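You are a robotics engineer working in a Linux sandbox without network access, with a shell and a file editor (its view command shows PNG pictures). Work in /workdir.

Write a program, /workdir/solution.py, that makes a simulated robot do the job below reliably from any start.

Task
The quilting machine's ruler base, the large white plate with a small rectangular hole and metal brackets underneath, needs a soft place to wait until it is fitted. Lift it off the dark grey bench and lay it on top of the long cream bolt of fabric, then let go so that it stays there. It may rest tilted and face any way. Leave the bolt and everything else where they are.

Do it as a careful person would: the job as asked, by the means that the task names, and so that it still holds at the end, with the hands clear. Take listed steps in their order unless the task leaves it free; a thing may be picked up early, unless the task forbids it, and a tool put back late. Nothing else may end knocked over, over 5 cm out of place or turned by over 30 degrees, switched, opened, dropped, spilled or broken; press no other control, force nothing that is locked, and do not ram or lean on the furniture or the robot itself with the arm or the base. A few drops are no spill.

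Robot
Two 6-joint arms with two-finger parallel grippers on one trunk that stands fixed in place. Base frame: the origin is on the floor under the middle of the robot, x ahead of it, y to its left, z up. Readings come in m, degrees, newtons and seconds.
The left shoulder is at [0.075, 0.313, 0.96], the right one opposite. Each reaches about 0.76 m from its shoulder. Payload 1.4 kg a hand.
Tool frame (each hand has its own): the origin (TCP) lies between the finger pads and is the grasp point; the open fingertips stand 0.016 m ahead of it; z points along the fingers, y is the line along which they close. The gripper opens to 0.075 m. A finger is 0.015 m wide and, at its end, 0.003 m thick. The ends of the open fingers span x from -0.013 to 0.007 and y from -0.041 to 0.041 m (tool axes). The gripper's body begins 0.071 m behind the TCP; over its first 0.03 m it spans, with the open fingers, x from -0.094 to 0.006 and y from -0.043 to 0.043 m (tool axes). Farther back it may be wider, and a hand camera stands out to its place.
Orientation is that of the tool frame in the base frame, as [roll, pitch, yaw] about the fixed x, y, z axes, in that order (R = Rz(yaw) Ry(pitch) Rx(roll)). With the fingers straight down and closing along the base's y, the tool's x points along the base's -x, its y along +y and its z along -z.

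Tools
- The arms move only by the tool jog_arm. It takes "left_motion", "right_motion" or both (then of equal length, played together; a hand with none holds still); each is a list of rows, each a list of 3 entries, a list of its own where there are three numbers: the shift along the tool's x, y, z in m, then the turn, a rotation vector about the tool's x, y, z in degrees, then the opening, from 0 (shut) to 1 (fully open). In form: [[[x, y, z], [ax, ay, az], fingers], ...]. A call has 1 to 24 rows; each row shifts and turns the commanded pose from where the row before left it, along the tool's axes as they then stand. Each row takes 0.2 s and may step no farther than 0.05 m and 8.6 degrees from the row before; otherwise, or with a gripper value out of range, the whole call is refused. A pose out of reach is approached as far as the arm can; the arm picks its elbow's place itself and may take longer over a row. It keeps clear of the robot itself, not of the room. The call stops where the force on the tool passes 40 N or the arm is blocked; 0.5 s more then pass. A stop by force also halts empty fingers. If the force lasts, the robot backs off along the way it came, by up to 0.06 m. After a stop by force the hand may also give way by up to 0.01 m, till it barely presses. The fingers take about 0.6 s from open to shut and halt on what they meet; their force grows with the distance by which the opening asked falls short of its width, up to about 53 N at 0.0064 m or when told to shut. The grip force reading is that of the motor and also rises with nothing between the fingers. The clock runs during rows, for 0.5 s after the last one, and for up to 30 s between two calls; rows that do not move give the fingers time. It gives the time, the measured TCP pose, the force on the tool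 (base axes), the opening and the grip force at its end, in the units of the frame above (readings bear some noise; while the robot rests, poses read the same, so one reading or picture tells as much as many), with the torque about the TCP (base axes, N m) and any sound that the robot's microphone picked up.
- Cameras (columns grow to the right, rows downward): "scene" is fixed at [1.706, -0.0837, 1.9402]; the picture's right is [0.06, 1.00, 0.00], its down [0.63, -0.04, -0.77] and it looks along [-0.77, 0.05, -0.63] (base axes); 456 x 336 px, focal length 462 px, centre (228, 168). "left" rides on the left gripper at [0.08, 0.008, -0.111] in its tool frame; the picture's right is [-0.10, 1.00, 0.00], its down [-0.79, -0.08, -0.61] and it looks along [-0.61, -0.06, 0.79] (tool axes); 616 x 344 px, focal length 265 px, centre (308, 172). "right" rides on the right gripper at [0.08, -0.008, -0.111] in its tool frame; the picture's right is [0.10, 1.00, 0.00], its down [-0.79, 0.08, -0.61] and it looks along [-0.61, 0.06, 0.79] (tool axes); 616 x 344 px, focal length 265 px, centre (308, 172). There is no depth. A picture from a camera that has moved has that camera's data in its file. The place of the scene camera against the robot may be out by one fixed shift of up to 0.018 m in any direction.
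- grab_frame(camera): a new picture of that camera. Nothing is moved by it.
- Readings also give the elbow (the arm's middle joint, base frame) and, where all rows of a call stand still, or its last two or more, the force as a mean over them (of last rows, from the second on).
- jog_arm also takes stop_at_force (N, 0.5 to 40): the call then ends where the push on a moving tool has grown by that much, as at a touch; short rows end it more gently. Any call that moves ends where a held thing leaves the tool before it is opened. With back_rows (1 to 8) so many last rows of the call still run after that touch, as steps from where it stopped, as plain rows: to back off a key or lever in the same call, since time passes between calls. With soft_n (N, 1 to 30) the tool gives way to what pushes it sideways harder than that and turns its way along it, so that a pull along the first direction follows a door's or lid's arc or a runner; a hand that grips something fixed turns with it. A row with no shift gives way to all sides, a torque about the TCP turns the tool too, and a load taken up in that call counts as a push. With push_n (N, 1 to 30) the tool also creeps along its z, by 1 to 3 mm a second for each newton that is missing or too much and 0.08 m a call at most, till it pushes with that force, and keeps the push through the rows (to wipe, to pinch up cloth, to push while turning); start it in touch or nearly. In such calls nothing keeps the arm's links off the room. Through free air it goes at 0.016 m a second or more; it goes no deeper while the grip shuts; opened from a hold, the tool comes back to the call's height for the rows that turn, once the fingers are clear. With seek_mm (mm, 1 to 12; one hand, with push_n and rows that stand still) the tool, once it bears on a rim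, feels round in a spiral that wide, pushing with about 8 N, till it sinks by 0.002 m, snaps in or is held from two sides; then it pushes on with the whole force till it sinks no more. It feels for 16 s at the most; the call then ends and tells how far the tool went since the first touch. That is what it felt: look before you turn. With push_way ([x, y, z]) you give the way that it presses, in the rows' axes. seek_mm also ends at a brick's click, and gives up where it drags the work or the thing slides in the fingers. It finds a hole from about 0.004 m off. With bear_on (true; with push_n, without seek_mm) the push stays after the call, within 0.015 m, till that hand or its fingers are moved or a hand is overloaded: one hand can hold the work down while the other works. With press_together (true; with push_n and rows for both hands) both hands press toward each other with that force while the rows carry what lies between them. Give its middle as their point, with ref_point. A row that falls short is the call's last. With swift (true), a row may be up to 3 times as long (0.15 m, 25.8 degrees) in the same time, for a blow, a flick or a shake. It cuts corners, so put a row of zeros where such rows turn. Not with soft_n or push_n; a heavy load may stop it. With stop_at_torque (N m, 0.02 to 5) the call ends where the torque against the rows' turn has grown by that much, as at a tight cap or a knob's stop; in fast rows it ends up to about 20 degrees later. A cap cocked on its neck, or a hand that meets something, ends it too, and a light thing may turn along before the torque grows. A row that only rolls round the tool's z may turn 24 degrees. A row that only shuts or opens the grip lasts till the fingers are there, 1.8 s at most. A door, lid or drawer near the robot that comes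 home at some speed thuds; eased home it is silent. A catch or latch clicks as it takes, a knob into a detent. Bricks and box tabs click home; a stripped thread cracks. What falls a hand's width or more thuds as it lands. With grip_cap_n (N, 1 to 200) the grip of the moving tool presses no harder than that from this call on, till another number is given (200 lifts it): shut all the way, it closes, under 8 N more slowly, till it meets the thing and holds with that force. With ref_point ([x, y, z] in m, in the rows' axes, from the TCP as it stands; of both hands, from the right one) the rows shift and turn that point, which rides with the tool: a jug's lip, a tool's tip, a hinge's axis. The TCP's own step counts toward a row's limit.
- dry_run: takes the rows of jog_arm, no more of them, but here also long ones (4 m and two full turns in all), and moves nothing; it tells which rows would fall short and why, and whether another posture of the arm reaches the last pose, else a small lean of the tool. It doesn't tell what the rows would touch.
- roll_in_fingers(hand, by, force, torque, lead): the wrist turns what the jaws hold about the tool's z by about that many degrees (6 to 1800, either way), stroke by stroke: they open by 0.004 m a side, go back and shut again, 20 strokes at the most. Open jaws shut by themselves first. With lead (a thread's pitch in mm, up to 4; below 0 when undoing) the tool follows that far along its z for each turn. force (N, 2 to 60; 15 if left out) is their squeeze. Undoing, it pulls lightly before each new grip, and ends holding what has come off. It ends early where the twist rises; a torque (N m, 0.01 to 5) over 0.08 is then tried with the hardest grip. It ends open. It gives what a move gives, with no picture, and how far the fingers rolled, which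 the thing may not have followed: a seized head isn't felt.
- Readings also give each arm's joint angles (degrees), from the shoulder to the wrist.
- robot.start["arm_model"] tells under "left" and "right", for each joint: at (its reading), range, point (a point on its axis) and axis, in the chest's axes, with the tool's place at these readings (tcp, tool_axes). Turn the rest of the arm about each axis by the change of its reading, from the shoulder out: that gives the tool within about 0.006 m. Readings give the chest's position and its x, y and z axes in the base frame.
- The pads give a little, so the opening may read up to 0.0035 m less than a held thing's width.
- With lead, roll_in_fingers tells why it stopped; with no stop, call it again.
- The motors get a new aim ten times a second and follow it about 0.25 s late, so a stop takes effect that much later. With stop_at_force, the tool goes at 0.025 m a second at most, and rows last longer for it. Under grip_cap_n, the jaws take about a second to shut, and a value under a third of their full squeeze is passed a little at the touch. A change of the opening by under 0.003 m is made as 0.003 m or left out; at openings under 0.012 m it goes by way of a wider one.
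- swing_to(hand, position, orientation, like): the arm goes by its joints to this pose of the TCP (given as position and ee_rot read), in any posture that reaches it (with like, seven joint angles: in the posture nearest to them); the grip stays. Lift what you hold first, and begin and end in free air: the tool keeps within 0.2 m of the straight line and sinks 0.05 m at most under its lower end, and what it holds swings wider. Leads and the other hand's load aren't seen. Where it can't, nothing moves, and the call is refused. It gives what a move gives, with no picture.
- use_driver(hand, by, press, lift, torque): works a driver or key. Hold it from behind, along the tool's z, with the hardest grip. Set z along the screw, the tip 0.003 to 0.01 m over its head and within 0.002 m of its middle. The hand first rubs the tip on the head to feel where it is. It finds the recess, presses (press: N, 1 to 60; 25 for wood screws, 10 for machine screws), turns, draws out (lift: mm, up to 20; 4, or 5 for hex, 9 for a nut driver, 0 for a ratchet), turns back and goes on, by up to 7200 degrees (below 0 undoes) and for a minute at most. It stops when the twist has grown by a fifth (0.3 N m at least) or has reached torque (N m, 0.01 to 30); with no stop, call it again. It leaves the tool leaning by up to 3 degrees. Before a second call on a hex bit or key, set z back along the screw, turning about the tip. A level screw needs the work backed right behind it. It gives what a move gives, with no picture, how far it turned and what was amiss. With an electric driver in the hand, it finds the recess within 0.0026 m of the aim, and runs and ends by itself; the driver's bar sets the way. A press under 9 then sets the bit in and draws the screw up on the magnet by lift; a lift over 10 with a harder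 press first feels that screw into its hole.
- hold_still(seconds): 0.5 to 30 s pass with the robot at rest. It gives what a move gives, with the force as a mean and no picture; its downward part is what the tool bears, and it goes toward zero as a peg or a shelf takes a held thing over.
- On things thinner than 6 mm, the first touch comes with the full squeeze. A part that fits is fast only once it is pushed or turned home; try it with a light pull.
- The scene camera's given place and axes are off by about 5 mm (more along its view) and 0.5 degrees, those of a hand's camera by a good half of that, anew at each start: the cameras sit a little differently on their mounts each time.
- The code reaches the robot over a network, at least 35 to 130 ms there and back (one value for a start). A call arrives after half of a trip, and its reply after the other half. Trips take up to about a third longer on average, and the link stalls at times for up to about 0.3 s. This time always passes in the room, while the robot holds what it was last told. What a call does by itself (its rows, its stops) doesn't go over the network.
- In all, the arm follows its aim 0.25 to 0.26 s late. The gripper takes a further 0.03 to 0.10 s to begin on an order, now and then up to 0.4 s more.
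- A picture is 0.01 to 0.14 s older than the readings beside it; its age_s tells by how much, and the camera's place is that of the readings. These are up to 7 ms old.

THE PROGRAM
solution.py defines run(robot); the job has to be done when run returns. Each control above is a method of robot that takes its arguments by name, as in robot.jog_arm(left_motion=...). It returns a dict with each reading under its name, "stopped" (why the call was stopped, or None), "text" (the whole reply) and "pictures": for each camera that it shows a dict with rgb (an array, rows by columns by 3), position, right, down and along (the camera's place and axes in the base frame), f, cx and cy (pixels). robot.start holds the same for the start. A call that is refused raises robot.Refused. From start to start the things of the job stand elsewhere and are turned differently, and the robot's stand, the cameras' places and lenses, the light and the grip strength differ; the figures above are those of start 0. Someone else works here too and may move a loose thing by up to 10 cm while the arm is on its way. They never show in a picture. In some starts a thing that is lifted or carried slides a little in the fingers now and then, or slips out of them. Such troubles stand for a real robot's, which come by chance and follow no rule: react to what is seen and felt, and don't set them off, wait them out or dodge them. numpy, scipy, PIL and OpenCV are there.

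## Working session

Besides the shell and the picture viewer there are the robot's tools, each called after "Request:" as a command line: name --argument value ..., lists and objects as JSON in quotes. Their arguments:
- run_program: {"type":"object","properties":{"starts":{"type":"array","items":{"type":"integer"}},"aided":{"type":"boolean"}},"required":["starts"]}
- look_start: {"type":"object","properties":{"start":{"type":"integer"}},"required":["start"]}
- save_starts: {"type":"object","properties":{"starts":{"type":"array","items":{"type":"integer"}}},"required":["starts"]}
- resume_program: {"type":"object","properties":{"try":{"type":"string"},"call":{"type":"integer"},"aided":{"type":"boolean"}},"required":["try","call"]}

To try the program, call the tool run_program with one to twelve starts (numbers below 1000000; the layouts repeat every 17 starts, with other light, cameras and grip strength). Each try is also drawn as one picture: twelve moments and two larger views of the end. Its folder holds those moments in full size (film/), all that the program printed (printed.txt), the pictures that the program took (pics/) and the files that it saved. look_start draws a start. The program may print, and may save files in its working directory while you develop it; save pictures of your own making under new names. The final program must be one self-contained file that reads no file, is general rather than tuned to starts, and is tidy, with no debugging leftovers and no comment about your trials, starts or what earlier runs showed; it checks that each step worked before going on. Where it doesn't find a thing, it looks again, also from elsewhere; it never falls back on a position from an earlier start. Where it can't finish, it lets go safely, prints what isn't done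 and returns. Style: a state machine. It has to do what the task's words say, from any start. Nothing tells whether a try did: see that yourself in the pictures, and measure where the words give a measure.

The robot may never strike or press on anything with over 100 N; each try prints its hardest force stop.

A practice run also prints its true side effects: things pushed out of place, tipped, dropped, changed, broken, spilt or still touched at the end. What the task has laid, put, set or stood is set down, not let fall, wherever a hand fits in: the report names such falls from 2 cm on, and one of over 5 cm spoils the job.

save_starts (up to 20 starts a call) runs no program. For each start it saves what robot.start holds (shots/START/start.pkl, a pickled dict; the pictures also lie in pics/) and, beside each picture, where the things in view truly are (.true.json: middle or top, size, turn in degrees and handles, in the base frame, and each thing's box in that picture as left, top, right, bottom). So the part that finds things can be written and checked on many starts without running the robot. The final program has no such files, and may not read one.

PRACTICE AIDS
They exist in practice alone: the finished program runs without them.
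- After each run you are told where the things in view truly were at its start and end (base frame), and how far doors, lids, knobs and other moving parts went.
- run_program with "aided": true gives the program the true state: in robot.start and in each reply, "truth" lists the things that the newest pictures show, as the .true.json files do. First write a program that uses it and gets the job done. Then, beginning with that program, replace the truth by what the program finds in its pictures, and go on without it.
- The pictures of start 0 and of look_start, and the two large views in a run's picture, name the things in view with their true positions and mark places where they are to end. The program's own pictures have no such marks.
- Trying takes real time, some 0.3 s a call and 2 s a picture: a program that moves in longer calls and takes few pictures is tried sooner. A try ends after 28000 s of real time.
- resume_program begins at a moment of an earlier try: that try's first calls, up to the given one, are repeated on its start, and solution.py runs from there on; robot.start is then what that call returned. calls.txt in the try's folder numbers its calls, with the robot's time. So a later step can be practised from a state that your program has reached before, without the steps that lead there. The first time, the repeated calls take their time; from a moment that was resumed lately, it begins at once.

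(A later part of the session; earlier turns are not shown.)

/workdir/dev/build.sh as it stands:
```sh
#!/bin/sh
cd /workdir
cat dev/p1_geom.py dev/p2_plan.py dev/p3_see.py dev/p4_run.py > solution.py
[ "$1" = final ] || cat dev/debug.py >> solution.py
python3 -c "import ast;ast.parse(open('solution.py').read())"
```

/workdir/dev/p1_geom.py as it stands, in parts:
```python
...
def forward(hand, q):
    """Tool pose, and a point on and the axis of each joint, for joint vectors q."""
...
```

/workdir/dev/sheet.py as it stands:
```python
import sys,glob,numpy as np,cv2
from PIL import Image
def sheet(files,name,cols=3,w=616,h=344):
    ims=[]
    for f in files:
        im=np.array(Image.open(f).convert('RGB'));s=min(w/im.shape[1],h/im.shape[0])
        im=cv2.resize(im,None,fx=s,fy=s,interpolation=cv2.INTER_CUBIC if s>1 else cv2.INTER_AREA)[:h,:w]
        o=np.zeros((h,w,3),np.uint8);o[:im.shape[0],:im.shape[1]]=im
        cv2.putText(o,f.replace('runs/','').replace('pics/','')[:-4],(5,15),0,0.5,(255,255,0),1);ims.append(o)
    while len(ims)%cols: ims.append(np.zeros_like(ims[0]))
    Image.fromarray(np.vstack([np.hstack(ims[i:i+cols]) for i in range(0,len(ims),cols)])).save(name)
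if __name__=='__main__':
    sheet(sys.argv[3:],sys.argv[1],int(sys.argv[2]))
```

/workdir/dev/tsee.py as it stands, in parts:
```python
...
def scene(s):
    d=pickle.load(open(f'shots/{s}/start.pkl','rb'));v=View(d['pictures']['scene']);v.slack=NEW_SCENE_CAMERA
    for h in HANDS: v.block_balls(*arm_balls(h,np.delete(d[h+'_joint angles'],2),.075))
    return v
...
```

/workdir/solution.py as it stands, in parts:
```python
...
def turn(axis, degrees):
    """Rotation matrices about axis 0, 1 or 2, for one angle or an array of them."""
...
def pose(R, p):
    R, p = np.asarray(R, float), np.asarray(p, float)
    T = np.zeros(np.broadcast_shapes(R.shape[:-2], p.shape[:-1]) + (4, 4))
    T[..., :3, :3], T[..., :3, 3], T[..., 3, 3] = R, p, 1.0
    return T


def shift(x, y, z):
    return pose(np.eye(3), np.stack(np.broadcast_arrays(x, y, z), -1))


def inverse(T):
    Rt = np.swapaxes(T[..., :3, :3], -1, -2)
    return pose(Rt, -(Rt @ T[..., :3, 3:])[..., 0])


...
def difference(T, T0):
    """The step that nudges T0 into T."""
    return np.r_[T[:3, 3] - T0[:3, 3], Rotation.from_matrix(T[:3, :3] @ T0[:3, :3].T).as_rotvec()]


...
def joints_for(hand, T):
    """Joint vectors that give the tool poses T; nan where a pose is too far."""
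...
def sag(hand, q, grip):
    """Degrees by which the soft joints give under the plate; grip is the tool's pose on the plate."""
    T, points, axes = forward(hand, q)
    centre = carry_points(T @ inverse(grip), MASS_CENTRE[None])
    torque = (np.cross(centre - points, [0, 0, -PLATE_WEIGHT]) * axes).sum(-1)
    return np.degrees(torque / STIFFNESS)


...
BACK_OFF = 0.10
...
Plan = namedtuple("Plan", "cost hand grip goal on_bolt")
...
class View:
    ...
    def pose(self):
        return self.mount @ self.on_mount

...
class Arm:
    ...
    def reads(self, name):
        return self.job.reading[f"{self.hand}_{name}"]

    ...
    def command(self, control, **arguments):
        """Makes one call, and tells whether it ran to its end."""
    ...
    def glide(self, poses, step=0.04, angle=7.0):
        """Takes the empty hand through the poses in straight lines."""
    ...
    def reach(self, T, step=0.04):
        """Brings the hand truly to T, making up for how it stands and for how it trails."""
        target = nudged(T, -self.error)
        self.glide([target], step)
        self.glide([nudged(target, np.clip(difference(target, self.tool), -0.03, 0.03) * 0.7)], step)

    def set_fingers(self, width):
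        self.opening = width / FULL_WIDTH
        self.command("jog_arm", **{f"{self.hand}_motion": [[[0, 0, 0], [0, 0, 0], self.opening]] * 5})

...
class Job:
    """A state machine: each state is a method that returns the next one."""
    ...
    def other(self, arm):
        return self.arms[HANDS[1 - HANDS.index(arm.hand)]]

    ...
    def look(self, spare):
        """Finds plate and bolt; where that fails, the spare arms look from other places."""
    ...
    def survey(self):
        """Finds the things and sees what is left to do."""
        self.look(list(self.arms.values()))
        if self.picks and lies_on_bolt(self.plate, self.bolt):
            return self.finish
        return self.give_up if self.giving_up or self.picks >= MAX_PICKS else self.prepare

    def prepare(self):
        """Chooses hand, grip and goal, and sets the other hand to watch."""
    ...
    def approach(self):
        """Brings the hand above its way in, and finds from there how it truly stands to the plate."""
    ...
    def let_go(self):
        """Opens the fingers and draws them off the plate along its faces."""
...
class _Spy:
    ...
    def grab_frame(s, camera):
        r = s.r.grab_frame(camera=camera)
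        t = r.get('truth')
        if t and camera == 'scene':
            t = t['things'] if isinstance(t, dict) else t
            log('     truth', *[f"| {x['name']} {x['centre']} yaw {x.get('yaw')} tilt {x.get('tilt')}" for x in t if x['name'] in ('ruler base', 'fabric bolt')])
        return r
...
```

```bash
cd /workdir/runs/011_start2; ls; cut -c1-260 log.txt | head -70
```

```text
calls.txt
film
film.png
log.txt
pics
printed.txt
solution.py
v01_look.jpg
v02_align.jpg
v03_look.jpg
v04_align.jpg
v05_look.jpg
v06_look.jpg
survey t=0.0 cpu=0.5
     truth | ruler base [0.528, 0.263, 0.974] yaw 3.0 tilt 25 | fabric bolt [0.622, -0.188, 0.967] yaw -18.0 tilt 0
     search plate 33540 [0.526 0.255 1.012] yaw 2.2 tilt 25.2 q 1.00 d 0.05
     search bolt 33540 [ 0.612 -0.179  0.945] yaw -17.9 tilt 0.0 q 1.00 d 0.05
   v1 look 1 | [0.527 0.255 1.012] yaw 2.1 tilt 25.2 q 1.00 d 0.05 | [ 0.613 -0.179  0.945] yaw -17.9 tilt 0.1 q 1.00 d 0.05
prepare t=0.0 cpu=1.3
   plan left bolt=True cost 2.14 grip [-0.137  0.094 -0.004] hd -40.0 droop 0.0 roll -0.0 along -0.02 skew 40 goal [ 0.585 -0.203  1.057] yaw 32.1 tilt 25.2
      jog_a r t 5.9 q [-21.   -9.4  44.   71.2  77.3 -63.6] off [-1.  -0.5  0.4 -0.5 -1.4 -0.5] e [ 0.002  0.001 -0.002] w 0.0749 F [-0.4, -1.2, 3.4]  
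approach t=5.9 cpu=2.0
      jog_a l t 11.3 q [-50.7 -11.8  98.9  76.4  17.2  -3.3] off [ 0.1  0.4  0.1  1.  -0.7 -0.9] e [0.    0.002 0.   ] w 0.0601 F [0.2, -1.8, -0.1]  
     truth | ruler base [0.528, 0.263, 0.974] yaw 3.0 tilt 25 | fabric bolt [0.622, -0.188, 0.967] yaw -18.0 tilt 0
   v2 align q 0.75 [-0.001  0.    -0.   ] [1.1 3.5 0.2]
   v3 look 2 | [0.525 0.256 1.012] yaw 2.2 tilt 25.2 q 1.27 d 0.04 | [ 0.614 -0.18   0.945] yaw -18.1 tilt 0.2 q 1.36 d 0.04
   v4 align q 0.42 [-0.006  0.016 -0.001] [ 2.3 -2.7  0.6]
take t=11.3 cpu=2.8
      jog_a l t 13.3 q [-52.4  -4.7 111.1  70.8  16.5 -13.7] off [-0.6  0.4 -0.1  1.2  0.2 -1.1] e [ 0.002 -0.001  0.002] w 0.0601 F [-0.4, -1.2, 1.4]  
      jog_a l t 14.1 q [-52.9  -4.5 111.1  71.7  16.4 -15. ] off [-0.5  0.3 -0.1  0.9  0.5 -0.5] e [ 0.002 -0.002  0.002] w 0.0601 F [0.9, -2.0, 1.1]  
     truth | ruler base [0.528, 0.263, 0.974] yaw 3.0 tilt 25 | fabric bolt [0.622, -0.188, 0.967] yaw -18.0 tilt 0
   v5 look 2 | [0.525 0.255 1.012] yaw 2.2 tilt 25.2 q 1.27 d 0.03 | [ 0.614 -0.18   0.945] yaw -18.1 tilt 0.3 q 1.37 d 0.03
      jog_a l t 16.8 q [-32.5  -9.6 127.9  12.5  26.4  36.4] off [ 0.  -0.5  0.5 -0.7  0.1  0.4] e [ 0.001  0.001 -0.   ] w 0.0601 F [0.8, 4.2, 1.2]  
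      jog_a l t 17.6 q [-32.5  -9.8 128.2  12.3  26.4  36.5] off [ 0.  -0.7  0.5 -0.9  0.2  0.5] e [ 0.     0.001 -0.001] w 0.0601 F [2.0, 3.2, 0.6]  
     truth | ruler base [0.528, 0.263, 0.974] yaw 3.0 tilt 25 | fabric bolt [0.622, -0.188, 0.967] yaw -18.0 tilt 0
   v6 look 2 | [0.525 0.255 1.012] yaw 2.2 tilt 25.2 q 1.23 d 0.05 | [ 0.614 -0.18   0.945] yaw -18.1 tilt 0.3 q 1.36 d 0.03
      jog_a l t 20.0 q [-32.5  -9.9 128.8  11.8  27.4  35.5] off [ 0.  -0.6 -0.1 -0.4 -0.8  1.5] e [ 0.001  0.002 -0.006] w 0.0058 F [0.6, 1.8, -0.8]  
lift t=20.0 cpu=3.1
      swing l t 20.9 q [-32.6 -10.  129.   11.1  27.2  35.6] off [ 0.1 -1.5 -1.6 -3.6 -4.9  1. ] e [ 0.     0.006 -0.03 ] w 0.0058 F [0.4, 0.0, -4.4]  
      swing l t 21.7 q [-32.6 -10.1 128.9  10.   26.4  35.5] off [ 0.2 -2.4 -2.9 -6.4 -8.4  0.6] e [ 0.003  0.01  -0.05 ] w 0.0061 F [-0.6, -2.2, -10.6]  
      swing l t 22.5 q [-32.5 -10.5 126.4  13.5  26.5  35.5] off [ 0.1 -2.8 -3.1 -6.6 -8.5  0.6] e [ 0.004  0.01  -0.052] w 0.0065 F [0.6, -1.3, -11.6]  
      swing l t 23.4 q [-32.4 -11.4 123.1  15.7  24.8  35.4] off [-0.  -2.5 -2.5 -5.  -6.5  0.8] e [ 0.006  0.009 -0.043] w 0.0133 F [0.5, -1.2, -8.8]  
  TROUBLE the plate left the fingers
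recover t=23.4 cpu=3.1
let_go t=23.4 cpu=3.1
      jog_a l t 25.4 q [-32.5 -12.3 122.   14.3  21.4  35.6] off [ 0.1 -1.6 -1.4 -3.6 -3.1  0.6] e [ 0.003  0.004 -0.025] w 0.0601 F [0.4, 0.1, -6.4]  
      jog_a l t 27.7 q [-48.9  -1.2  96.9  78.9  12.3 -28. ] off [ -4.    5.9  -7.4  32.9  -3.1 -25.9] e [ 0.024  0.006 -0.028] w 0.0598 F [5.6, -6.7, -8.3]  left hand out of reach, approached as far as the arm can: row 8 (row 8: joint 4 at its end (1 is at th
  TROUBLE the left arm was stopped on its way
recover t=27.7 cpu=3.1
let_go t=27.7 cpu=3.1
      jog_a l t 29.3 q [-48.9  -1.2  96.9  76.5  12.3 -28.4] off [-0.   0.   0.   2.3  0.   0.4] e [ 0.004  0.004 -0.001] w 0.0598 F [8.3, -5.2, -6.9]  
      jog_a l t 30.1 q [-48.9  -1.2  96.9  76.5  12.3 -28.4] off [-19.8  17.7 -19.4  65.3   9.8 -62.9] e [ 0.079 -0.054 -0.03 ] w 0.0598 F [8.9, -5.5, -7.6]  left hand out of reach, approached as far as the arm can: row 1 (row 1: joint 4 at its end (1 is at th
  TROUBLE the left arm was stopped on its way
recover t=30.1 cpu=3.1
let_go t=30.1 cpu=3.1
      jog_a l t 31.7 q [-49.   -1.2  96.9  76.5  12.3 -28.4] off [ 0.1  0.  -0.   0.1 -0.  -0. ] e [0. 0. 0.] w 0.0598 F [8.0, -4.5, -7.9]  
      jog_a l t 32.5 q [-49.2  -1.2  96.8  76.6  12.2 -29.3] off [-19.3  18.3 -20.5  64.9   9.3 -63.9] e [ 0.076 -0.057 -0.029] w 0.0598 F [8.6, -6.7, -9.6]  left hand out of reach, approached as far as the arm can: row 1 (row 1: joint 4 at its end (1 is at th
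  TROUBLE the left arm was stopped on its way
recover t=32.5 cpu=3.1
let_go t=32.5 cpu=3.1
      jog_a l t 34.2 q [-49.2  -1.2  96.8  76.6  12.2 -29.3] off [ 0.   0.   0.  -0.1  0.   0. ] e [0. 0. 0.] w 0.0598 F [7.7, -7.9, -9.8]  
      jog_a l t 35.0 q [-49.5  -1.3  96.8  76.4  12.2 -30.3] off [-19.3  18.4 -20.5  65.2   9.3 -63.9] e [ 0.076 -0.056 -0.029] w 0.0598 F [8.8, -10.1, -9.4]  left hand out of reach, approached as far as the arm can: row 1 (row 1: joint 4 at its end (1 is at t
  TROUBLE the left arm was stopped on its way
recover t=35.0 cpu=3.1
let_go t=35.0 cpu=3.1
      jog_a l t 36.6 q [-49.5  -1.3  96.8  76.4  12.2 -30.2] off [ 0.  -0.   0.1 -0.2  0.   0.2] e [0. 0. 0.] w 0.0598 F [8.2, -7.6, -8.7]  
      jog_a l t 37.4 q [-49.5  -1.3  96.8  76.4  12.2 -30.2] off [-19.6  18.4 -20.4  65.2   9.2 -65.1] e [ 0.076 -0.058 -0.028] w 0.0598 F [8.3, -8.2, -10.5]  left hand out of reach, approached as far as the arm can: row 1 (row 1: joint 4 at its end (1 is at t
  TROUBLE the left arm was stopped on its way
recover t=37.4 cpu=3.1
let_go t=37.4 cpu=3.1
      jog_a l t 39.0 q [-49.5  -1.3  96.8  76.4  12.2 -30.2] off [ 0.  -0.   0.1 -0.3  0.   0.2] e [0. 0. 0.] w 0.0598 F [8.4, -7.4, -9.2]  
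      jog_a l t 39.9 q [-49.5  -1.3  96.8  76.4  12.2 -30.2] off [-19.6  18.4 -20.5  65.2   9.2 -65.2] e [ 0.076 -0.058 -0.029] w 0.0598 F [9.3, -9.4, -8.0]  left hand out of reach, approached as far as the arm can: row 1 (row 1: joint 4 at its end (1 is at th
  TROUBLE the left arm was stopped on its way
recover t=39.9 cpu=3.1
let_go t=39.9 cpu=3.1
      jog_a l t 41.5 q [-49.5  -1.3  96.8  76.4  12.2 -30.2] off [ 0.  -0.   0.  -0.2  0.   0.1] e [0. 0. 0.] w 0.0598 F [7.9, -7.6, -8.4]  
      jog_a l t 42.3 q [-49.7  -1.4  96.9  76.3  12.5 -28.5] off [-19.4  18.5 -20.6  65.4   8.9 -66.9] e [ 0.075 -0.058 -0.028] w 0.0598 F [7.7, -4.1, -6.6]  left hand out of reach, approached as far as the arm can: row 1 (row 1: joint 4 at its end (1 is at th
  TROUBLE the left arm was stopped on its way
recover t=42.3 cpu=3.1
let_go t=42.3 cpu=3.1
      jog_a l t 43.9 q [-49.7  -1.4  96.9  76.3  12.5 -28.5] off [ 0.  -0.1  0.1 -0.1 -0.   0.1] e [-0.  0.  0.] w 0.0598 F [8.3, -2.7, -7.4]  
      jog_a l t 44.7 q [-49.7  -1.4  96.9  76.3  12.5 -28.5] off [-19.6  18.3 -20.5  64.8   9.1 -64.8] e [ 0.076 -0.058 -0.028] w 0.0598 F [7.2, -2.9, -7.5]  left hand out of reach, approached as far as the arm can: row 1 (row 1: joint 4 at its end (1 is at th
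  TROUBLE the left arm was stopped on its way
```

View /workdir/runs/011_start2/film.png

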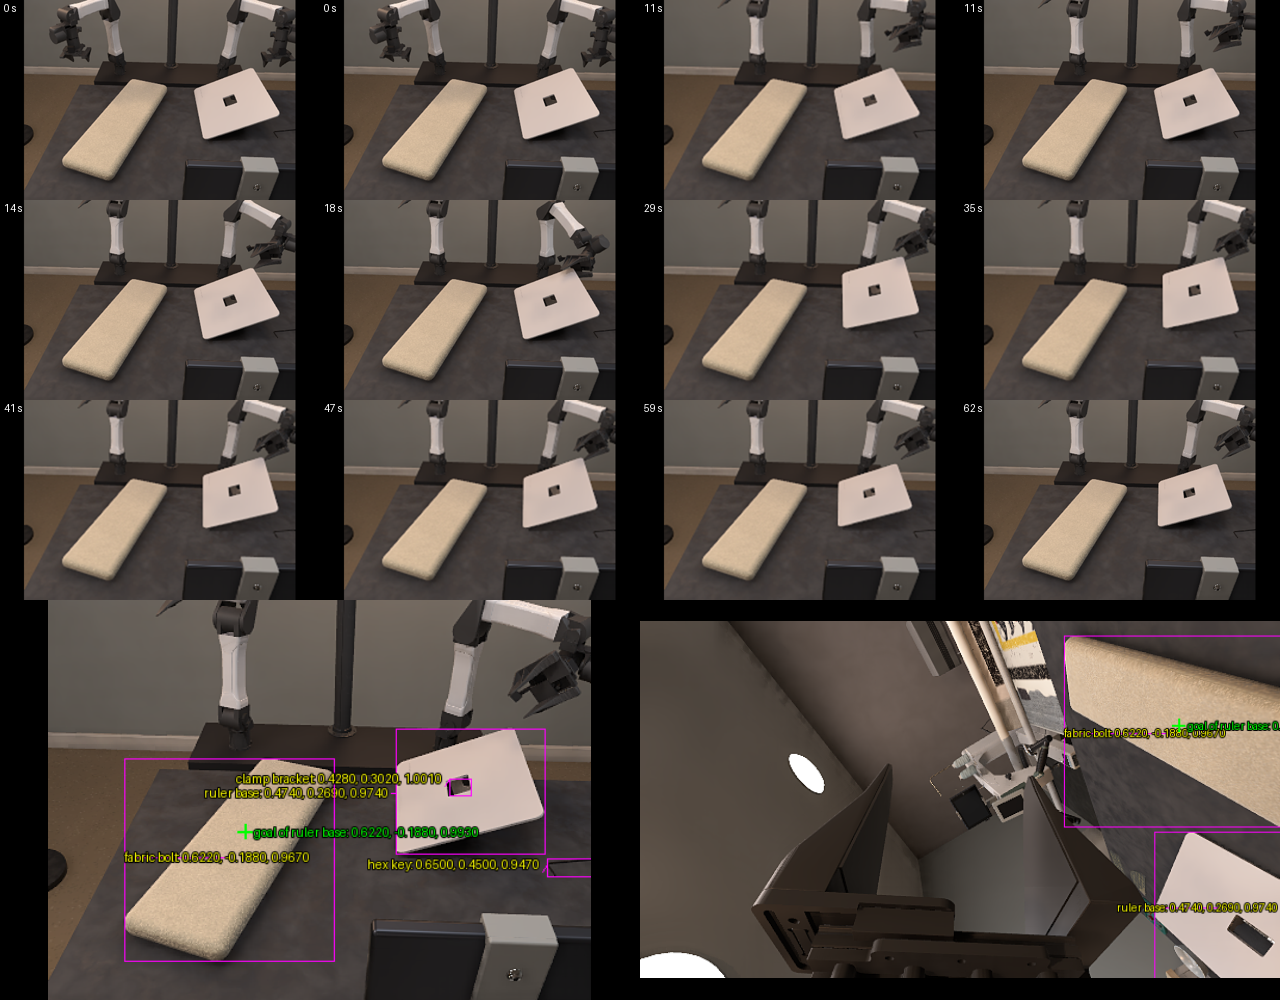

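```bash
cd /workdir; python3 - <<'E'
from PIL import Image
import numpy as np
d='runs/011_start2/'
a=[np.array(Image.open(d+f)) for f in('v04_align.jpg','v06_look.jpg')]
b=np.array(Image.open('runs/004_start2/pics/007_left.png').convert('RGB').resize((684,382)))
w=max(x.shape[1] for x in a)
top=np.zeros((516,w,3),np.uint8);top[:,:924]=a[0];top[:382,924:924+684]=b
Image.fromarray(np.vstack([top,a[1]])).save('dev/s.png')
E
head -30 runs/004_start2/printed.txt | cut -c1-230
```

```text
t 0.0 p [0.2492 0.4836 1.0363] err [0. 0. 0.] [0. 0. 0.] q [-38.3   5.3  85.9  87.3  89.8 -38. ] F [-0.3, -0.3, 0.2] M [-0.02, 0.01, 0.02] w 0.0749 0.1 ['scene', 'right', 'left']
t 2.6 p [0.3013 0.5257 1.1308] err [-0.002  -0.0007 -0.006 ] [-0.7  1.5  0. ] q [-38.3  -6.3  81.3  68.   90.1 -38.2] F [2.7, 1.1, 1.6] M [-0.08, 0.06, 0.05] w 0.0749 0.0 []
t 7.0 p [0.3201 0.3798 1.0937] err [0.0037 0.0034 0.0015] [ 1.1 -0.3  0.2] q [-53.4 -15.4 119.   47.7  16.    7.2] F [1.0, 0.2, 1.4] M [0.04, 0.0, 0.05] w 0.0749 0.1 []
t 7.8 p [0.3184 0.377  1.0718] err [ 0.002   0.0006 -0.0004] [0.2 0.5 0.2] q [-53.3 -15.2 123.7  44.1  16.    7. ] F [-0.6, 3.8, 2.5] M [0.0, 0.07, 0.0] w 0.0749 0.2 []
t 9.5 p [0.3989 0.3285 1.0493] err [-0.0022 -0.0004  0.0008] [ 0.5  0.2 -0.3] q [-32.5 -13.7 135.   -3.3  31.   43.8] F [-0.5, 2.3, 2.6] M [-0.02, 0.05, -0.08] w 0.0749 0.0 []
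t 11.5 p [0.4006 0.3306 1.0456] err [-0.0005  0.0017 -0.0029] [-0.7  1.6  1. ] q [-32.6 -13.3 135.3  -3.4  32.1  45.3] F [0.3, 0.9, 1.0] M [0.01, 0.24, 0.07] w 0.0058 50.7 []
t 12.8 p [0.3979 0.3311 1.0563] err [-0.0032  0.0022 -0.0272] [-1.5  4.9  1.8] q [-32.6 -14.1 131.    6.   33.2  44. ] F [2.5, -2.1, -10.9] M [-0.09, -0.12, 0.13] w 0.0058 50.8 []
   off [ 0.2195 -1.221  -2.2764 -2.1893 -1.9761  0.9078] qd [-32.3805 -15.321  128.7236   3.8107  31.2239  44.9078]
t 14.6 p [0.401  0.3324 1.0877] err [ 0.0005  0.0076 -0.0553] [-2.5 11.1  4.3] q [-32.1 -14.6 122.7  16.6  35.1  43.6] F [0.1, 0.4, -11.6] M [0.56, 0.78, -0.2] w 0.0065 50.6 []
   off [-0.0829 -2.6057 -3.4575 -6.5415 -5.6545  2.1249] qd [-32.3805 -16.1068 121.2912  12.0289  31.2239  44.9078]
t 16.4 p [0.4022 0.3319 1.143 ] err [ 0.0099  0.0146 -0.0609] [-3.  12.7  6.5] q [-32.2 -15.5 113.2  22.4  33.9  44.2] F [0.0, -0.6, -12.0] M [0.81, 1.08, 0.09] w 0.0065 51.2 []
   off [-0.2354 -2.72   -3.433  -8.5898 -7.943   2.7019] qd [-32.3805 -15.7649 113.0837  19.8945  31.2239  44.9078]
t 18.5 p [0.397  0.3256 1.1948] err [ 0.0116  0.0139 -0.0515] [-2.6 10.5  6. ] q [-32.4 -15.6 104.3  26.9  30.5  44.7] F [-1.8, -4.6, -11.3] M [0.76, 1.16, 0.14] w 0.0065 50.6 []
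   off [-0.1978 -1.4959 -3.7092 -7.6358 -6.9515  2.839 ] qd [-32.3805 -14.4024 104.0122  27.6035  31.2239  44.9078]
t 19.3 p [0.4006 0.328  1.191 ] err [ 0.0101  0.0126 -0.0504] [-2.5 10.2  5.5] q [-32.4 -14.6 104.2  26.9  30.7  45.1] F [-1.7, -0.9, -8.3] M [0.78, 1.09, -0.14] w 0.0065 51.3 []
   off [-0.1803 -1.418  -3.8682 -7.0026 -6.4999  2.6261] qd [-32.3805 -14.4024 104.0122  27.6035  31.2239  44.9078]
t 20.1 p [0.4005 0.3279 1.1901] err [ 0.0089  0.0115 -0.0499] [-2.5 10.   5.1] q [-32.5 -14.5 104.   27.2  30.7  45.1] F [-1.7, -1.2, -10.7] M [0.77, 1.04, -0.12] w 0.0065 51.3 []
   off [-0.0627 -1.3402 -3.8372 -6.6695 -6.0284  2.4531] qd [-32.3805 -14.4024 104.0122  27.6035  31.2239  44.9078]
{'name': 'ruler base', 'centre': [0.522, 0.253, 1.112], 'size': [0.35, 0.285, 0.085], 'yaw': 0.0, 'tilt': 28, 'foot_top_z': [1.004, 1.219]}
t 24.1 p [0.4207 0.1941 1.1579] err [ 0.0031  0.0084 -0.0922] [ 2.9 19.7  2.9] q [ -1.9 -17.7 110.2  22.5  59.4  60.4] F [3.7, 1.8, -6.3] M [0.77, 1.08, -0.13] w 0.0065 50.9 []
   off [ -0.0442  -3.3112  -2.8238 -15.1513  -3.7337   3.1821] qd [ -1.8696 -19.6613 111.2147  14.0586  61.7471  61.1098]
STOP stopped in row 4 (left hand): the arm was blocked; the commanded pose is now the measured one
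t 26.1 p [0.4133 0.204  1.1187] err [0. 0. 0.] [0. 0. 0.] q [ -2.  -18.3 113.9  26.2  63.3  59.5] F [-2.2, 0.8, -5.0] M [0.22, 0.59, -0.06] w 0.0058 51.1 []
   off [  0.0832  -4.4764  -5.6106 -26.4485  -5.5214   4.721 ] qd [ -1.8696 -19.6613 111.2147  14.0586  61.7471  61.1098]
{'name': 'ruler base', 'centre': [0.519, 0.131, 1.015], 'size': [0.35, 0.285, 0.085], 'yaw': 2.0, 'tilt': 30, 'foot_top_z': [0.874, 1.157]}
STOP stopped in row 24 (left hand): the arm was blocked; the commanded pose is now the measured one
t 32.2 p [0.4086 0.0838 1.1368] err [0. 0. 0.] [0. 0. 0.] q [ 26.6 -15.6 110.   20.4  90.7  64.5] F [-0.2, 1.2, -5.2] M [-0.51, -0.43, -0.4] w 0.0065 50.6 []
   off [  6.8865  -0.3165  -9.5019 -35.6461   9.5879  12.6255] qd [ 33.4164 -11.5762 105.8401   9.9883 105.654   72.5656]
STOP stopped in row 24 (left hand): the arm was blocked; the commanded pose is now the measured one
t 38.1 p [0.4255 0.0472 1.1474] err [0. 0. 0.] [0. 0. 0.] q [ 35.5 -10.6 107.1  15.  106.1  69.9] F [-13.4, 8.2, -10.9] M [-1.41, -1.25, 0.41] w 0.0058 38.9 []
```

View /workdir/dev/s.png

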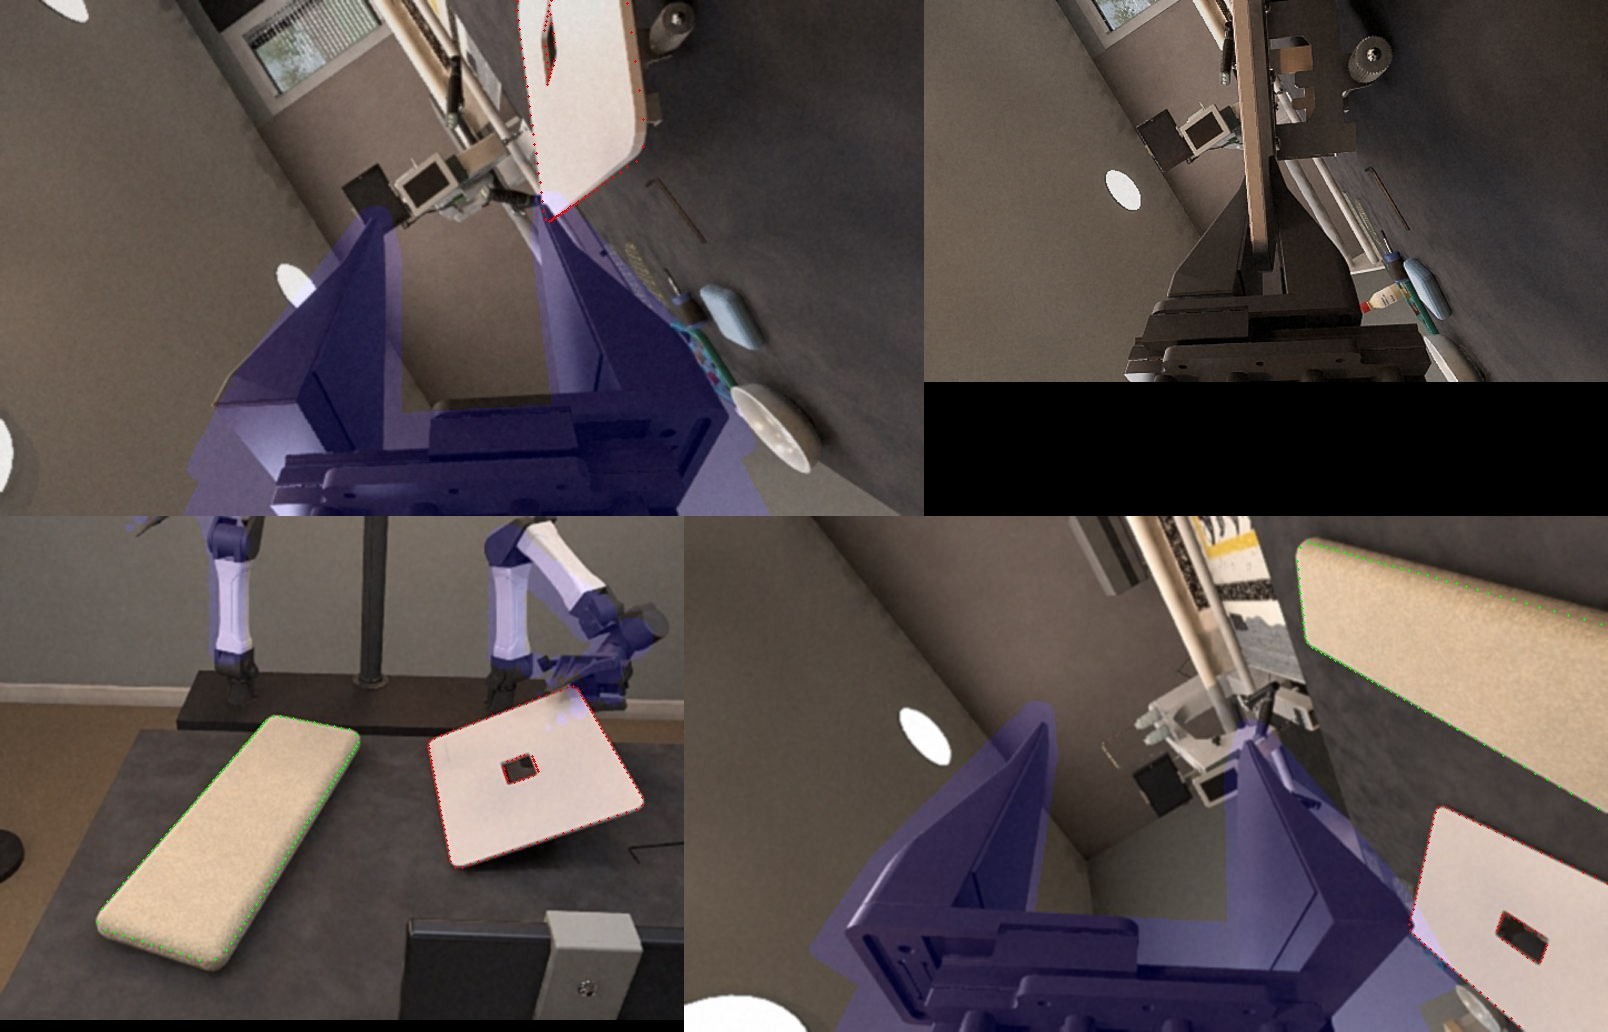

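```bash
cd /workdir; ls runs/011_start2/pics runs/011_start2/film runs/003_start2/film; cat runs/011_start2/calls.txt | head -26; python3 - <<'E'
from PIL import Image
import glob,numpy as np
f=sorted(glob.glob('runs/011_start2/pics/*scene.png'))[-1]
a=Image.open(f).crop((300,60,456,200)).resize((780,700),Image.LANCZOS)
b=Image.open('runs/003_start2/pics/010_scene.png').crop((300,60,456,200)).resize((780,700),Image.LANCZOS)
Image.fromarray(np.hstack([np.array(a.convert('RGB')),np.array(b.convert('RGB'))])).save('dev/s.png')
exec(open('dev/p1_geom.py').read())
print(forward('left',[-32.5,-9.8,128.2,12.3,26.4,36.5])[0].round(4))
E
```

```text
runs/003_start2/film:
00_0s.png
01_7s.png
02_7s.png
03_11s.png
04_14s.png
05_16s.png
06_16s.png
07_17s.png
08_18s.png
09_22s.png
10_29s.png
11_29s.png

runs/011_start2/film:
00_0s.png
01_0s.png
02_11s.png
03_11s.png
04_14s.png
05_18s.png
06_29s.png
07_35s.png
08_41s.png
09_47s.png
10_59s.png
11_62s.png

runs/011_start2/pics:
000_left.json
000_left.png
000_right.json
000_right.png
000_scene.json
000_scene.png
001_scene.json
001_scene.png
006_scene.json
006_scene.png
007_right.json
007_right.png
008_left.json
008_left.png
011_scene.json
011_scene.png
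012_right.json
012_right.png
015_scene.json
015_scene.png
016_right.json
016_right.png
1 0.1 s grab_frame
2 5.9 s jog_arm
3 11.3 s jog_arm
4 11.4 s grab_frame
5 11.6 s grab_frame
6 11.9 s grab_frame
7 13.3 s jog_arm
8 14.1 s jog_arm
9 14.2 s grab_frame
10 14.3 s grab_frame
11 16.8 s jog_arm
12 17.6 s jog_arm
13 17.8 s grab_frame
14 17.9 s grab_frame
15 20.0 s jog_arm
16 20.9 s swing_to
17 21.7 s swing_to
18 22.5 s swing_to
19 23.4 s swing_to
20 25.4 s jog_arm
21 27.7 s jog_arm
22 29.3 s jog_arm
23 30.1 s jog_arm
24 31.7 s jog_arm
25 32.5 s jog_arm
26 34.2 s jog_arm
[[-0.6407 -0.0588  0.7656  0.3912]
 [-0.7217  0.3863 -0.5743  0.3206]
 [-0.262  -0.9205 -0.2899  1.0484]
 [ 0.      0.      0.      1.    ]]
```

View /workdir/dev/s.png

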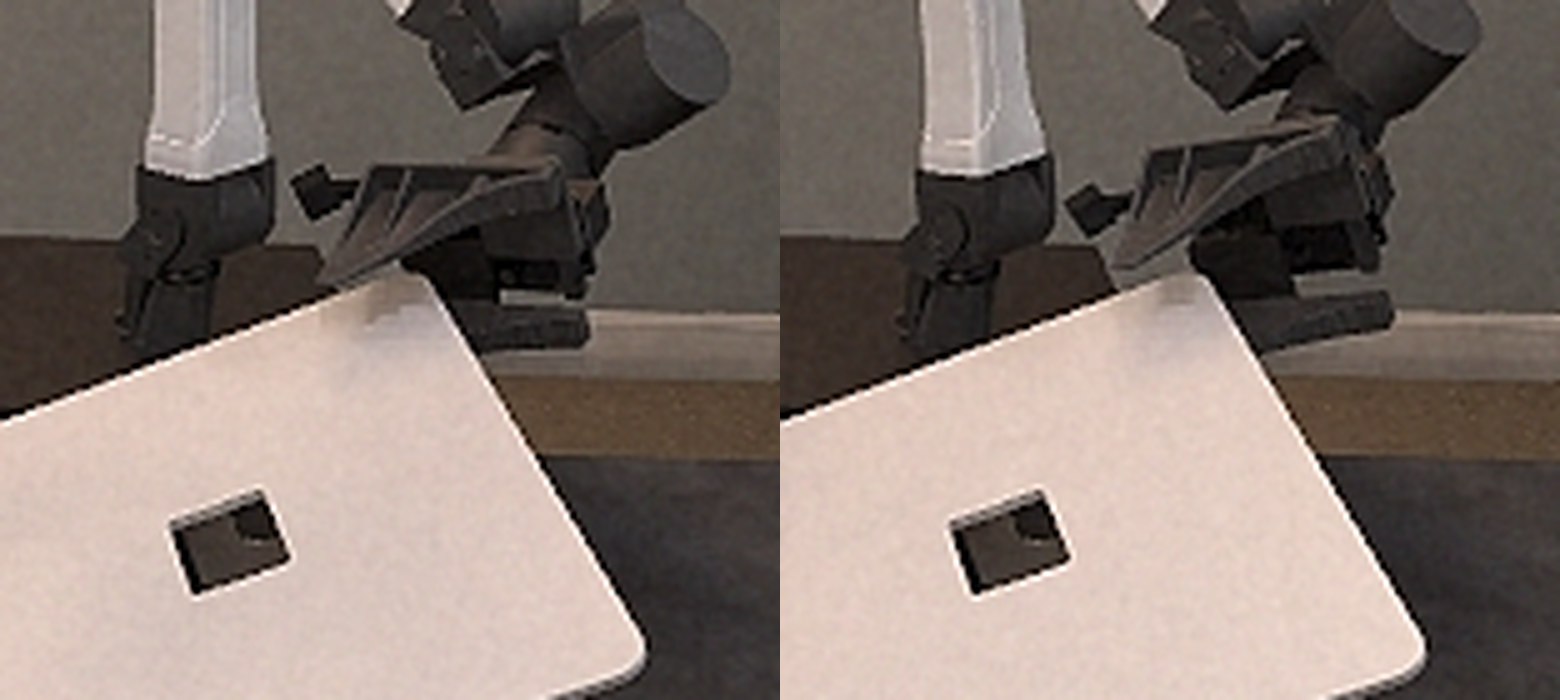

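```bash
cd /workdir; cat > dev/exp1.py <<'E'

def grip_at(x, y, hd, up=-1):
    z = turn(2, hd)[:, 0]; yy = np.array([0, 0, up * 1.]); return pose(np.stack([np.cross(yy, z), yy, z], 1), [x, y, -.004])
def trial(job, g):
    job.look(list(job.arms.values()))
    job.plan = Plan(0, 'left', g, None, True)
    arm = job.arm
    job.approach()
    T = job.plate @ g
    arm.reach(T @ shift(0, 0, -BACK_OFF)); arm.reach(T, .012)
    p0 = job.plate; job.look([job.other(arm)]); moved = difference(job.plate, p0)
    arm.set_fingers(0.0)
    job.robot.grab_frame(camera='left')
    arm.grip = inverse(job.plate) @ arm.tool
    q0 = arm.joints
    def up(h, share):
        q = joints_for('left', shift(0, 0, h) @ job.plate @ arm.grip)
        arm.glide([forward('left', q - share * sag('left', q, arm.grip))[0]], .004, 1)
    up(0, 1); up(.035, 1)
    out = [arm.reads('width')]
    for cap in (48, 44, 40, 36, 32, 28, 24, 20, 16):
        arm.command('jog_arm', left_motion=[[[0, 0, 0], [0, 0, 0], 0.0]] * 3, grip_cap_n=cap)
        out.append((cap, arm.reads('width'), arm.reads('finger_force')))
        if arm.reads('width') > .009: break
    print(g[:2, 3], round(np.degrees(np.arctan2(g[1, 2], g[0, 2]))), 'pushed', moved[:2], out)
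    up(0, .5); up(0, 0)
    arm.command('jog_arm', left_motion=[[[0, 0, 0], [0, 0, 0], 0.0]] * 3, grip_cap_n=200)
    job.let_go()
def run(robot):
    job = Job(_Spy(robot))
    job.survey(); job.prepare()
    for g in ((-.137, .094, -40), (-.129, .087, -40), (-.122, .098, -35), (-.136, .09, -35), (-.13, .06, -20), (-.126, .045, -15)):
        try: trial(job, grip_at(*g))
        except Trouble as e: print(e); break
E
dev/build.sh; cat dev/exp1.py >> solution.py
```

```text
(no output)
```

Request:
run_program --starts '[2]' --aided true

```text
start 2: the program ran to its end; ended at 271 s after 184 calls; force stops 0; side effects: none; picture: runs/012_start2/film.png
truly, at the start (base frame, m): ruler base middle [0.528, 0.263, 0.974], turned 3.0 degrees; fabric bolt middle [0.622, -0.188, 0.967], turned -18.0 degrees; clamp bracket middle [0.478, 0.29, 1.001], slid to 0.0 (shut -0.002, open 0.0); left bench drawer middle [0.525, 0.474, 0.847], slid to 0.0 (shut 0.0, open 0.34); hex key middle [0.65, 0.45, 0.947], turned -80.0 degrees
truly, at the end (base frame, m): ruler base middle [0.532, 0.264, 0.974], turned 1.0 degrees; fabric bolt middle [0.622, -0.188, 0.967], turned -18.0 degrees; clamp bracket middle [0.483, 0.293, 1.001], slid to -0.0 (shut -0.002, open 0.0); knurled clamp knob middle [0.48, 0.308, 0.958], turned to 0.0 degrees (shut 0.0, open 1584.0); hex key middle [0.65, 0.45, 0.947], turned -80.0 degrees
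truly, parts that move: clamp bracket slides from -2 (shut) to 0 (open) mm: 0 at the start, 0 to 0 on the way, -0 at the end; left bench drawer slides from 0 (shut) to 340 (open) mm: 0 at the start, 0 to 0 on the way, 0 at the end; knurled clamp knob turns from 0 (shut) to 1584 (open) degrees: 0 at the start, 0 to 0 on the way, 0 at the end
[-0.137  0.094] -40 pushed [ 0. -0.] [0.0065, (48, 0.0065, 51.1), (44, 0.0065, 51.3), (40, 0.0065, 51.0), (36, 0.0068, 31.1), (32, 0.0068, 31.7), (28, 0.0068, 31.6), (24, 0.0068, 25.3), (20, 0.0076, 23.4), (16, 0.0104, 17.0)]
[-0.129  0.087] -40 pushed [ 0. -0.] [0.0065, (48, 0.0065, 50.9), (44, 0.0065, 50.8), (40, 0.0065, 51.5), (36, 0.0068, 31.4), (32, 0.0068, 31.9), (28, 0.0068, 31.2), (24, 0.0068, 26.0), (20, 0.0068, 20.4), (16, 0.0076, 20.1)]
[-0.122  0.098] -35 pushed [ 0. -0.] [0.0065, (48, 0.0065, 51.0), (44, 0.0065, 51.6), (40, 0.0065, 50.6), (36, 0.0068, 31.6), (32, 0.0068, 31.9), (28, 0.0068, 30.9), (24, 0.0068, 25.7), (20, 0.0068, 21.0), (16, 0.0076, 18.8)]
[-0.136  0.09 ] -35 pushed [0. 0.] [0.0065, (48, 0.0065, 50.9), (44, 0.0065, 51.7), (40, 0.0065, 51.1), (36, 0.0068, 31.3), (32, 0.0068, 31.5), (28, 0.0068, 31.6), (24, 0.0068, 25.7), (20, 0.0068, 20.4), (16, 0.0086, 19.4)]
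[-0.13  0.06] -20 pushed [ 0.002 -0.001] [0.0065, (48, 0.0065, 51.2), (44, 0.0065, 50.8), (40, 0.0065, 51.0), (36, 0.0068, 31.0), (32, 0.0068, 31.4), (28, 0.0068, 31.0), (24, 0.0068, 26.0), (20, 0.0068, 21.1), (16, 0.0076, 17.8)]
[-0.126  0.045] -15 pushed [ 0.004 -0.002] [0.0065, (48, 0.0065, 50.8), (44, 0.0065, 50.9), (40, 0.0065, 51.1), (36, 0.0068, 32.0), (32, 0.0068, 32.2), (28, 0.0068, 31.9), (24, 0.0068, 26.0), (20, 0.0068, 21.0), (16, 0.0072, 17.0)]
```

```bash
cd /workdir; sed -n 14,50p runs/012_start2/log.txt | cut -c1-200; grep align runs/012_start2/log.txt; ls runs/012_start2/pics/*left.png; python3 dev/sheet.py dev/s.png 3 $(ls runs/012_start2/pics/*left.png | sed -n '3~2p')
```

```text
     truth | ruler base [0.528, 0.263, 0.974] yaw 3.0 tilt 25 | fabric bolt [0.622, -0.188, 0.967] yaw -18.0 tilt 0
   v4 look 2 | [0.525 0.255 1.012] yaw 2.2 tilt 25.2 q 1.27 d 0.03 | [ 0.614 -0.18   0.945] yaw -18.1 tilt 0.3 q 1.36 d 0.04
   v5 align q 0.42 [-0.006  0.016 -0.001] [ 2.3 -2.7  0.7]
      jog_a l t 13.7 q [-52.5  -4.6 111.2  71.1  16.2 -13.9] off [-0.6  0.5 -0.4  1.5  0.5 -1.6] e [ 0.002 -0.002  0.001] w 0.0601 F [1.0, 1.3, 2.3]  
      jog_a l t 14.6 q [-53.1  -4.  111.1  72.4  16.7 -15.6] off [-0.4  0.1 -0.6  1.1  0.4 -0.7] e [ 0.001 -0.001 -0.001] w 0.0601 F [0.6, 2.3, 0.2]  
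      jog_a l t 17.1 q [-32.8  -9.8 127.7  12.9  26.   35.8] off [ 0.2 -0.3  0.6 -0.8  0.4  0.8] e [-0.     0.001  0.001] w 0.0601 F [0.0, 3.6, 2.2]  
      jog_a l t 17.9 q [-32.5  -9.9 128.1  12.7  26.5  36.4] off [ 0.1 -0.4  0.7 -1.3  0.2  0.7] e [-0.     0.001 -0.   ] w 0.0601 F [1.0, 3.6, 0.6]  
     truth | ruler base [0.528, 0.263, 0.974] yaw 3.0 tilt 25 | fabric bolt [0.622, -0.188, 0.967] yaw -18.0 tilt 0
   v6 look 2 | [0.525 0.255 1.012] yaw 2.2 tilt 25.2 q 1.21 d 0.06 | [ 0.614 -0.18   0.945] yaw -18.1 tilt 0.3 q 1.37 d 0.03
      jog_a l t 20.3 q [-32.5 -10.  128.7  12.   27.4  35.5] off [ 0.1 -0.3  0.1 -0.6 -0.7  1.6] e [ 0.001  0.003 -0.005] w 0.0058 F [-0.1, 1.2, 0.5]  
      jog_a l t 24.4 q [-32.6 -10.2 128.5  11.1  26.7  35. ] off [ 0.  -2.3 -2.7 -7.1 -8.8  0.9] e [ 0.003  0.01  -0.049] w 0.0061 F [-1.6, -2.4, -9.5]  
      jog_a l t 26.8 q [-32.7 -11.3 122.   19.8  26.8  34.8] off [ 0.1 -2.7 -3.1 -7.4 -8.9  1.1] e [ 0.005  0.012 -0.055] w 0.0065 F [0.3, -1.2, -11.0]  
      jog_a l t 28.1 q [-32.7 -11.3 122.   19.8  26.8  34.8] off [ 0.1 -2.7 -3.1 -7.4 -8.9  1.1] e [ 0.005  0.012 -0.055] w 0.0065 F [0.7, -0.8, -11.6]  
      jog_a l t 29.3 q [-32.7 -11.3 122.   19.8  26.8  34.8] off [ 0.1 -2.7 -3.1 -7.4 -8.9  1.1] e [ 0.005  0.012 -0.055] w 0.0065 F [0.9, -0.4, -11.1]  
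      jog_a l t 30.5 q [-32.7 -11.3 122.   19.8  26.8  34.8] off [ 0.1 -2.7 -3.1 -7.4 -8.9  1.1] e [ 0.005  0.012 -0.055] w 0.0065 F [0.6, -0.3, -11.2]  
      jog_a l t 31.7 q [-32.7 -11.5 122.   19.9  26.8  34.9] off [ 0.1 -2.5 -3.1 -7.5 -8.9  1. ] e [ 0.005  0.012 -0.054] w 0.0068 F [1.2, 1.0, -10.7]  
      jog_a l t 33.0 q [-32.7 -11.5 121.9  19.9  26.9  34.9] off [ 0.1 -2.5 -3.  -7.5 -9.   1. ] e [ 0.005  0.012 -0.054] w 0.0068 F [1.1, 0.3, -9.3]  
      jog_a l t 34.2 q [-32.7 -11.5 121.9  19.9  26.9  34.9] off [ 0.1 -2.5 -3.  -7.5 -9.   1. ] e [ 0.005  0.012 -0.053] w 0.0068 F [0.8, 0.6, -9.7]  
      jog_a l t 35.4 q [-32.7 -11.5 121.9  20.1  26.8  34.5] off [ 0.1 -2.5 -3.  -7.7 -8.9  1.4] e [ 0.004  0.012 -0.054] w 0.0068 F [-0.1, -2.3, -10.9]  
      jog_a l t 36.6 q [-32.7 -11.5 121.9  20.1  27.   34.7] off [ 0.1 -2.5 -3.  -7.7 -9.1  1.2] e [ 0.004  0.012 -0.053] w 0.0076 F [0.7, 1.0, -9.4]  
      jog_a l t 37.8 q [-32.7 -11.6 121.7  18.8  26.8  35.4] off [ 0.1 -2.4 -2.8 -6.4 -8.9  0.5] e [ 0.007  0.013 -0.05 ] w 0.0104 F [2.0, 0.8, -8.7]  
      jog_a l t 41.6 q [-32.8 -10.9 128.6  11.4  27.1  35.3] off [ 0.2 -0.3 -1.4 -3.3 -4.4  0.3] e [-0.001  0.005 -0.021] w 0.0065 F [-0.3, 0.5, -3.5]  
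      jog_a l t 44.1 q [-32.8 -10.4 128.7  12.3  27.7  35. ] off [ 0.2  0.4 -0.  -0.2 -0.2  0.3] e [-0.001  0.001  0.   ] w 0.0061 F [-2.8, -0.7, 3.3]  
      jog_a l t 45.3 q [-32.8 -10.4 129.   11.8  27.7  35.3] off [ 0.2  0.4 -0.3  0.3 -0.2  0. ] e [-0.001  0.001  0.   ] w 0.0058 F [-1.7, 1.9, 2.1]  
let_go t=45.3 cpu=3.4
      jog_a l t 47.3 q [-32.8 -10.  129.   11.7  27.6  35.5] off [ 0.2  0.  -0.3  0.4 -0.1 -0.2] e [-0.     0.001 -0.001] w 0.0601 F [0.7, 1.1, 0.5]  
      jog_a l t 49.7 q [-52.9  -4.8 111.6  70.1  17.8 -13.5] off [-0.2  0.4 -0.1 -0.3 -0.2 -0.5] e [-0.001 -0.002  0.001] w 0.0601 F [1.2, -4.3, -1.3]  
     truth | ruler base [0.527, 0.263, 0.974] yaw 2.0 tilt 25 | fabric bolt [0.622, -0.188, 0.967] yaw -18.0 tilt 0
   v7 look 2 | [0.524 0.256 1.012] yaw 2.0 tilt 25.2 q 1.27 d 0.04 | [ 0.614 -0.18   0.945] yaw -18.1 tilt 0.3 q 1.37 d 0.03
approach t=49.7 cpu=3.6
      jog_a l t 53.4 q [-49.  -12.9 101.7  70.2  17.3   1.8] off [ 0.3 -0.1 -0.3  1.1 -0.3 -0.5] e [ 0.001  0.003 -0.003] w 0.0601 F [0.8, 0.4, 1.8]  
     truth | ruler base [0.527, 0.263, 0.974] yaw 2.0 tilt 25 | fabric bolt [0.622, -0.188, 0.967] yaw -18.0 tilt 0
   v8 look 2 | [0.524 0.256 1.012] yaw 2.0 tilt 25.2 q 1.26 d 0.05 | [ 0.614 -0.18   0.945] yaw -18.1 tilt 0.3 q 1.36 d 0.03
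   v9 align q 0.43 [-0.001  0.005 -0.   ] [-0.2  0.4 -2.2]
      jog_a l t 55.3 q [-49.8 -10.6 117.5  55.1  17.2   1.7] off [-0.7  0.5 -0.3  2.   0.1 -1.9] e [ 0.003 -0.002  0.002] w 0.0601 F [0.4, 1.1, 2.1]  
      jog_a l t 56.2 q [-50.4 -10.  117.5  56.4  17.1   0.2] off [-0.6  0.3 -0.4  2.   0.2 -1.6] e [ 0.003 -0.001  0.   ] w 0.0601 F [0.3, -2.3, -0.3]  
      jog_a l t 58.6 q [-30.2 -12.4 131.3   5.5  29.6  42.2] off [ 0.4  0.9  0.2 -0.8  0.6  0.4] e [-0.003  0.     0.004] w 0.0601 F [-1.0, 2.4, 1.7]  
   v2 align q 0.76 [-0.001  0.    -0.001] [1.3 3.6 0.1]
   v5 align q 0.42 [-0.006  0.016 -0.001] [ 2.3 -2.7  0.7]
   v9 align q 0.43 [-0.001  0.005 -0.   ] [-0.2  0.4 -2.2]
   v13 align q 0.46 [-0.003 -0.003  0.001] [-0.4 -0.7  1.8]
   v17 align q 0.48 [-0.003  0.001  0.002] [-0.4  0.3  0.1]
   v21 align q 0.49 [-0.003 -0.004  0.005] [ 0.8 -0.2 -1.8]
   v25 align q 0.44 [-0.001  0.004  0.005] [-0.7  0.2 -0.7]
runs/012_start2/pics/000_left.png
runs/012_start2/pics/010_left.png
runs/012_start2/pics/019_left.png
runs/012_start2/pics/046_left.png
runs/012_start2/pics/055_left.png
runs/012_start2/pics/082_left.png
runs/012_start2/pics/091_left.png
runs/012_start2/pics/117_left.png
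runs/012_start2/pics/125_left.png
runs/012_start2/pics/151_left.png
runs/012_start2/pics/159_left.png
runs/012_start2/pics/184_left.png
runs/012_start2/pics/192_left.png
```

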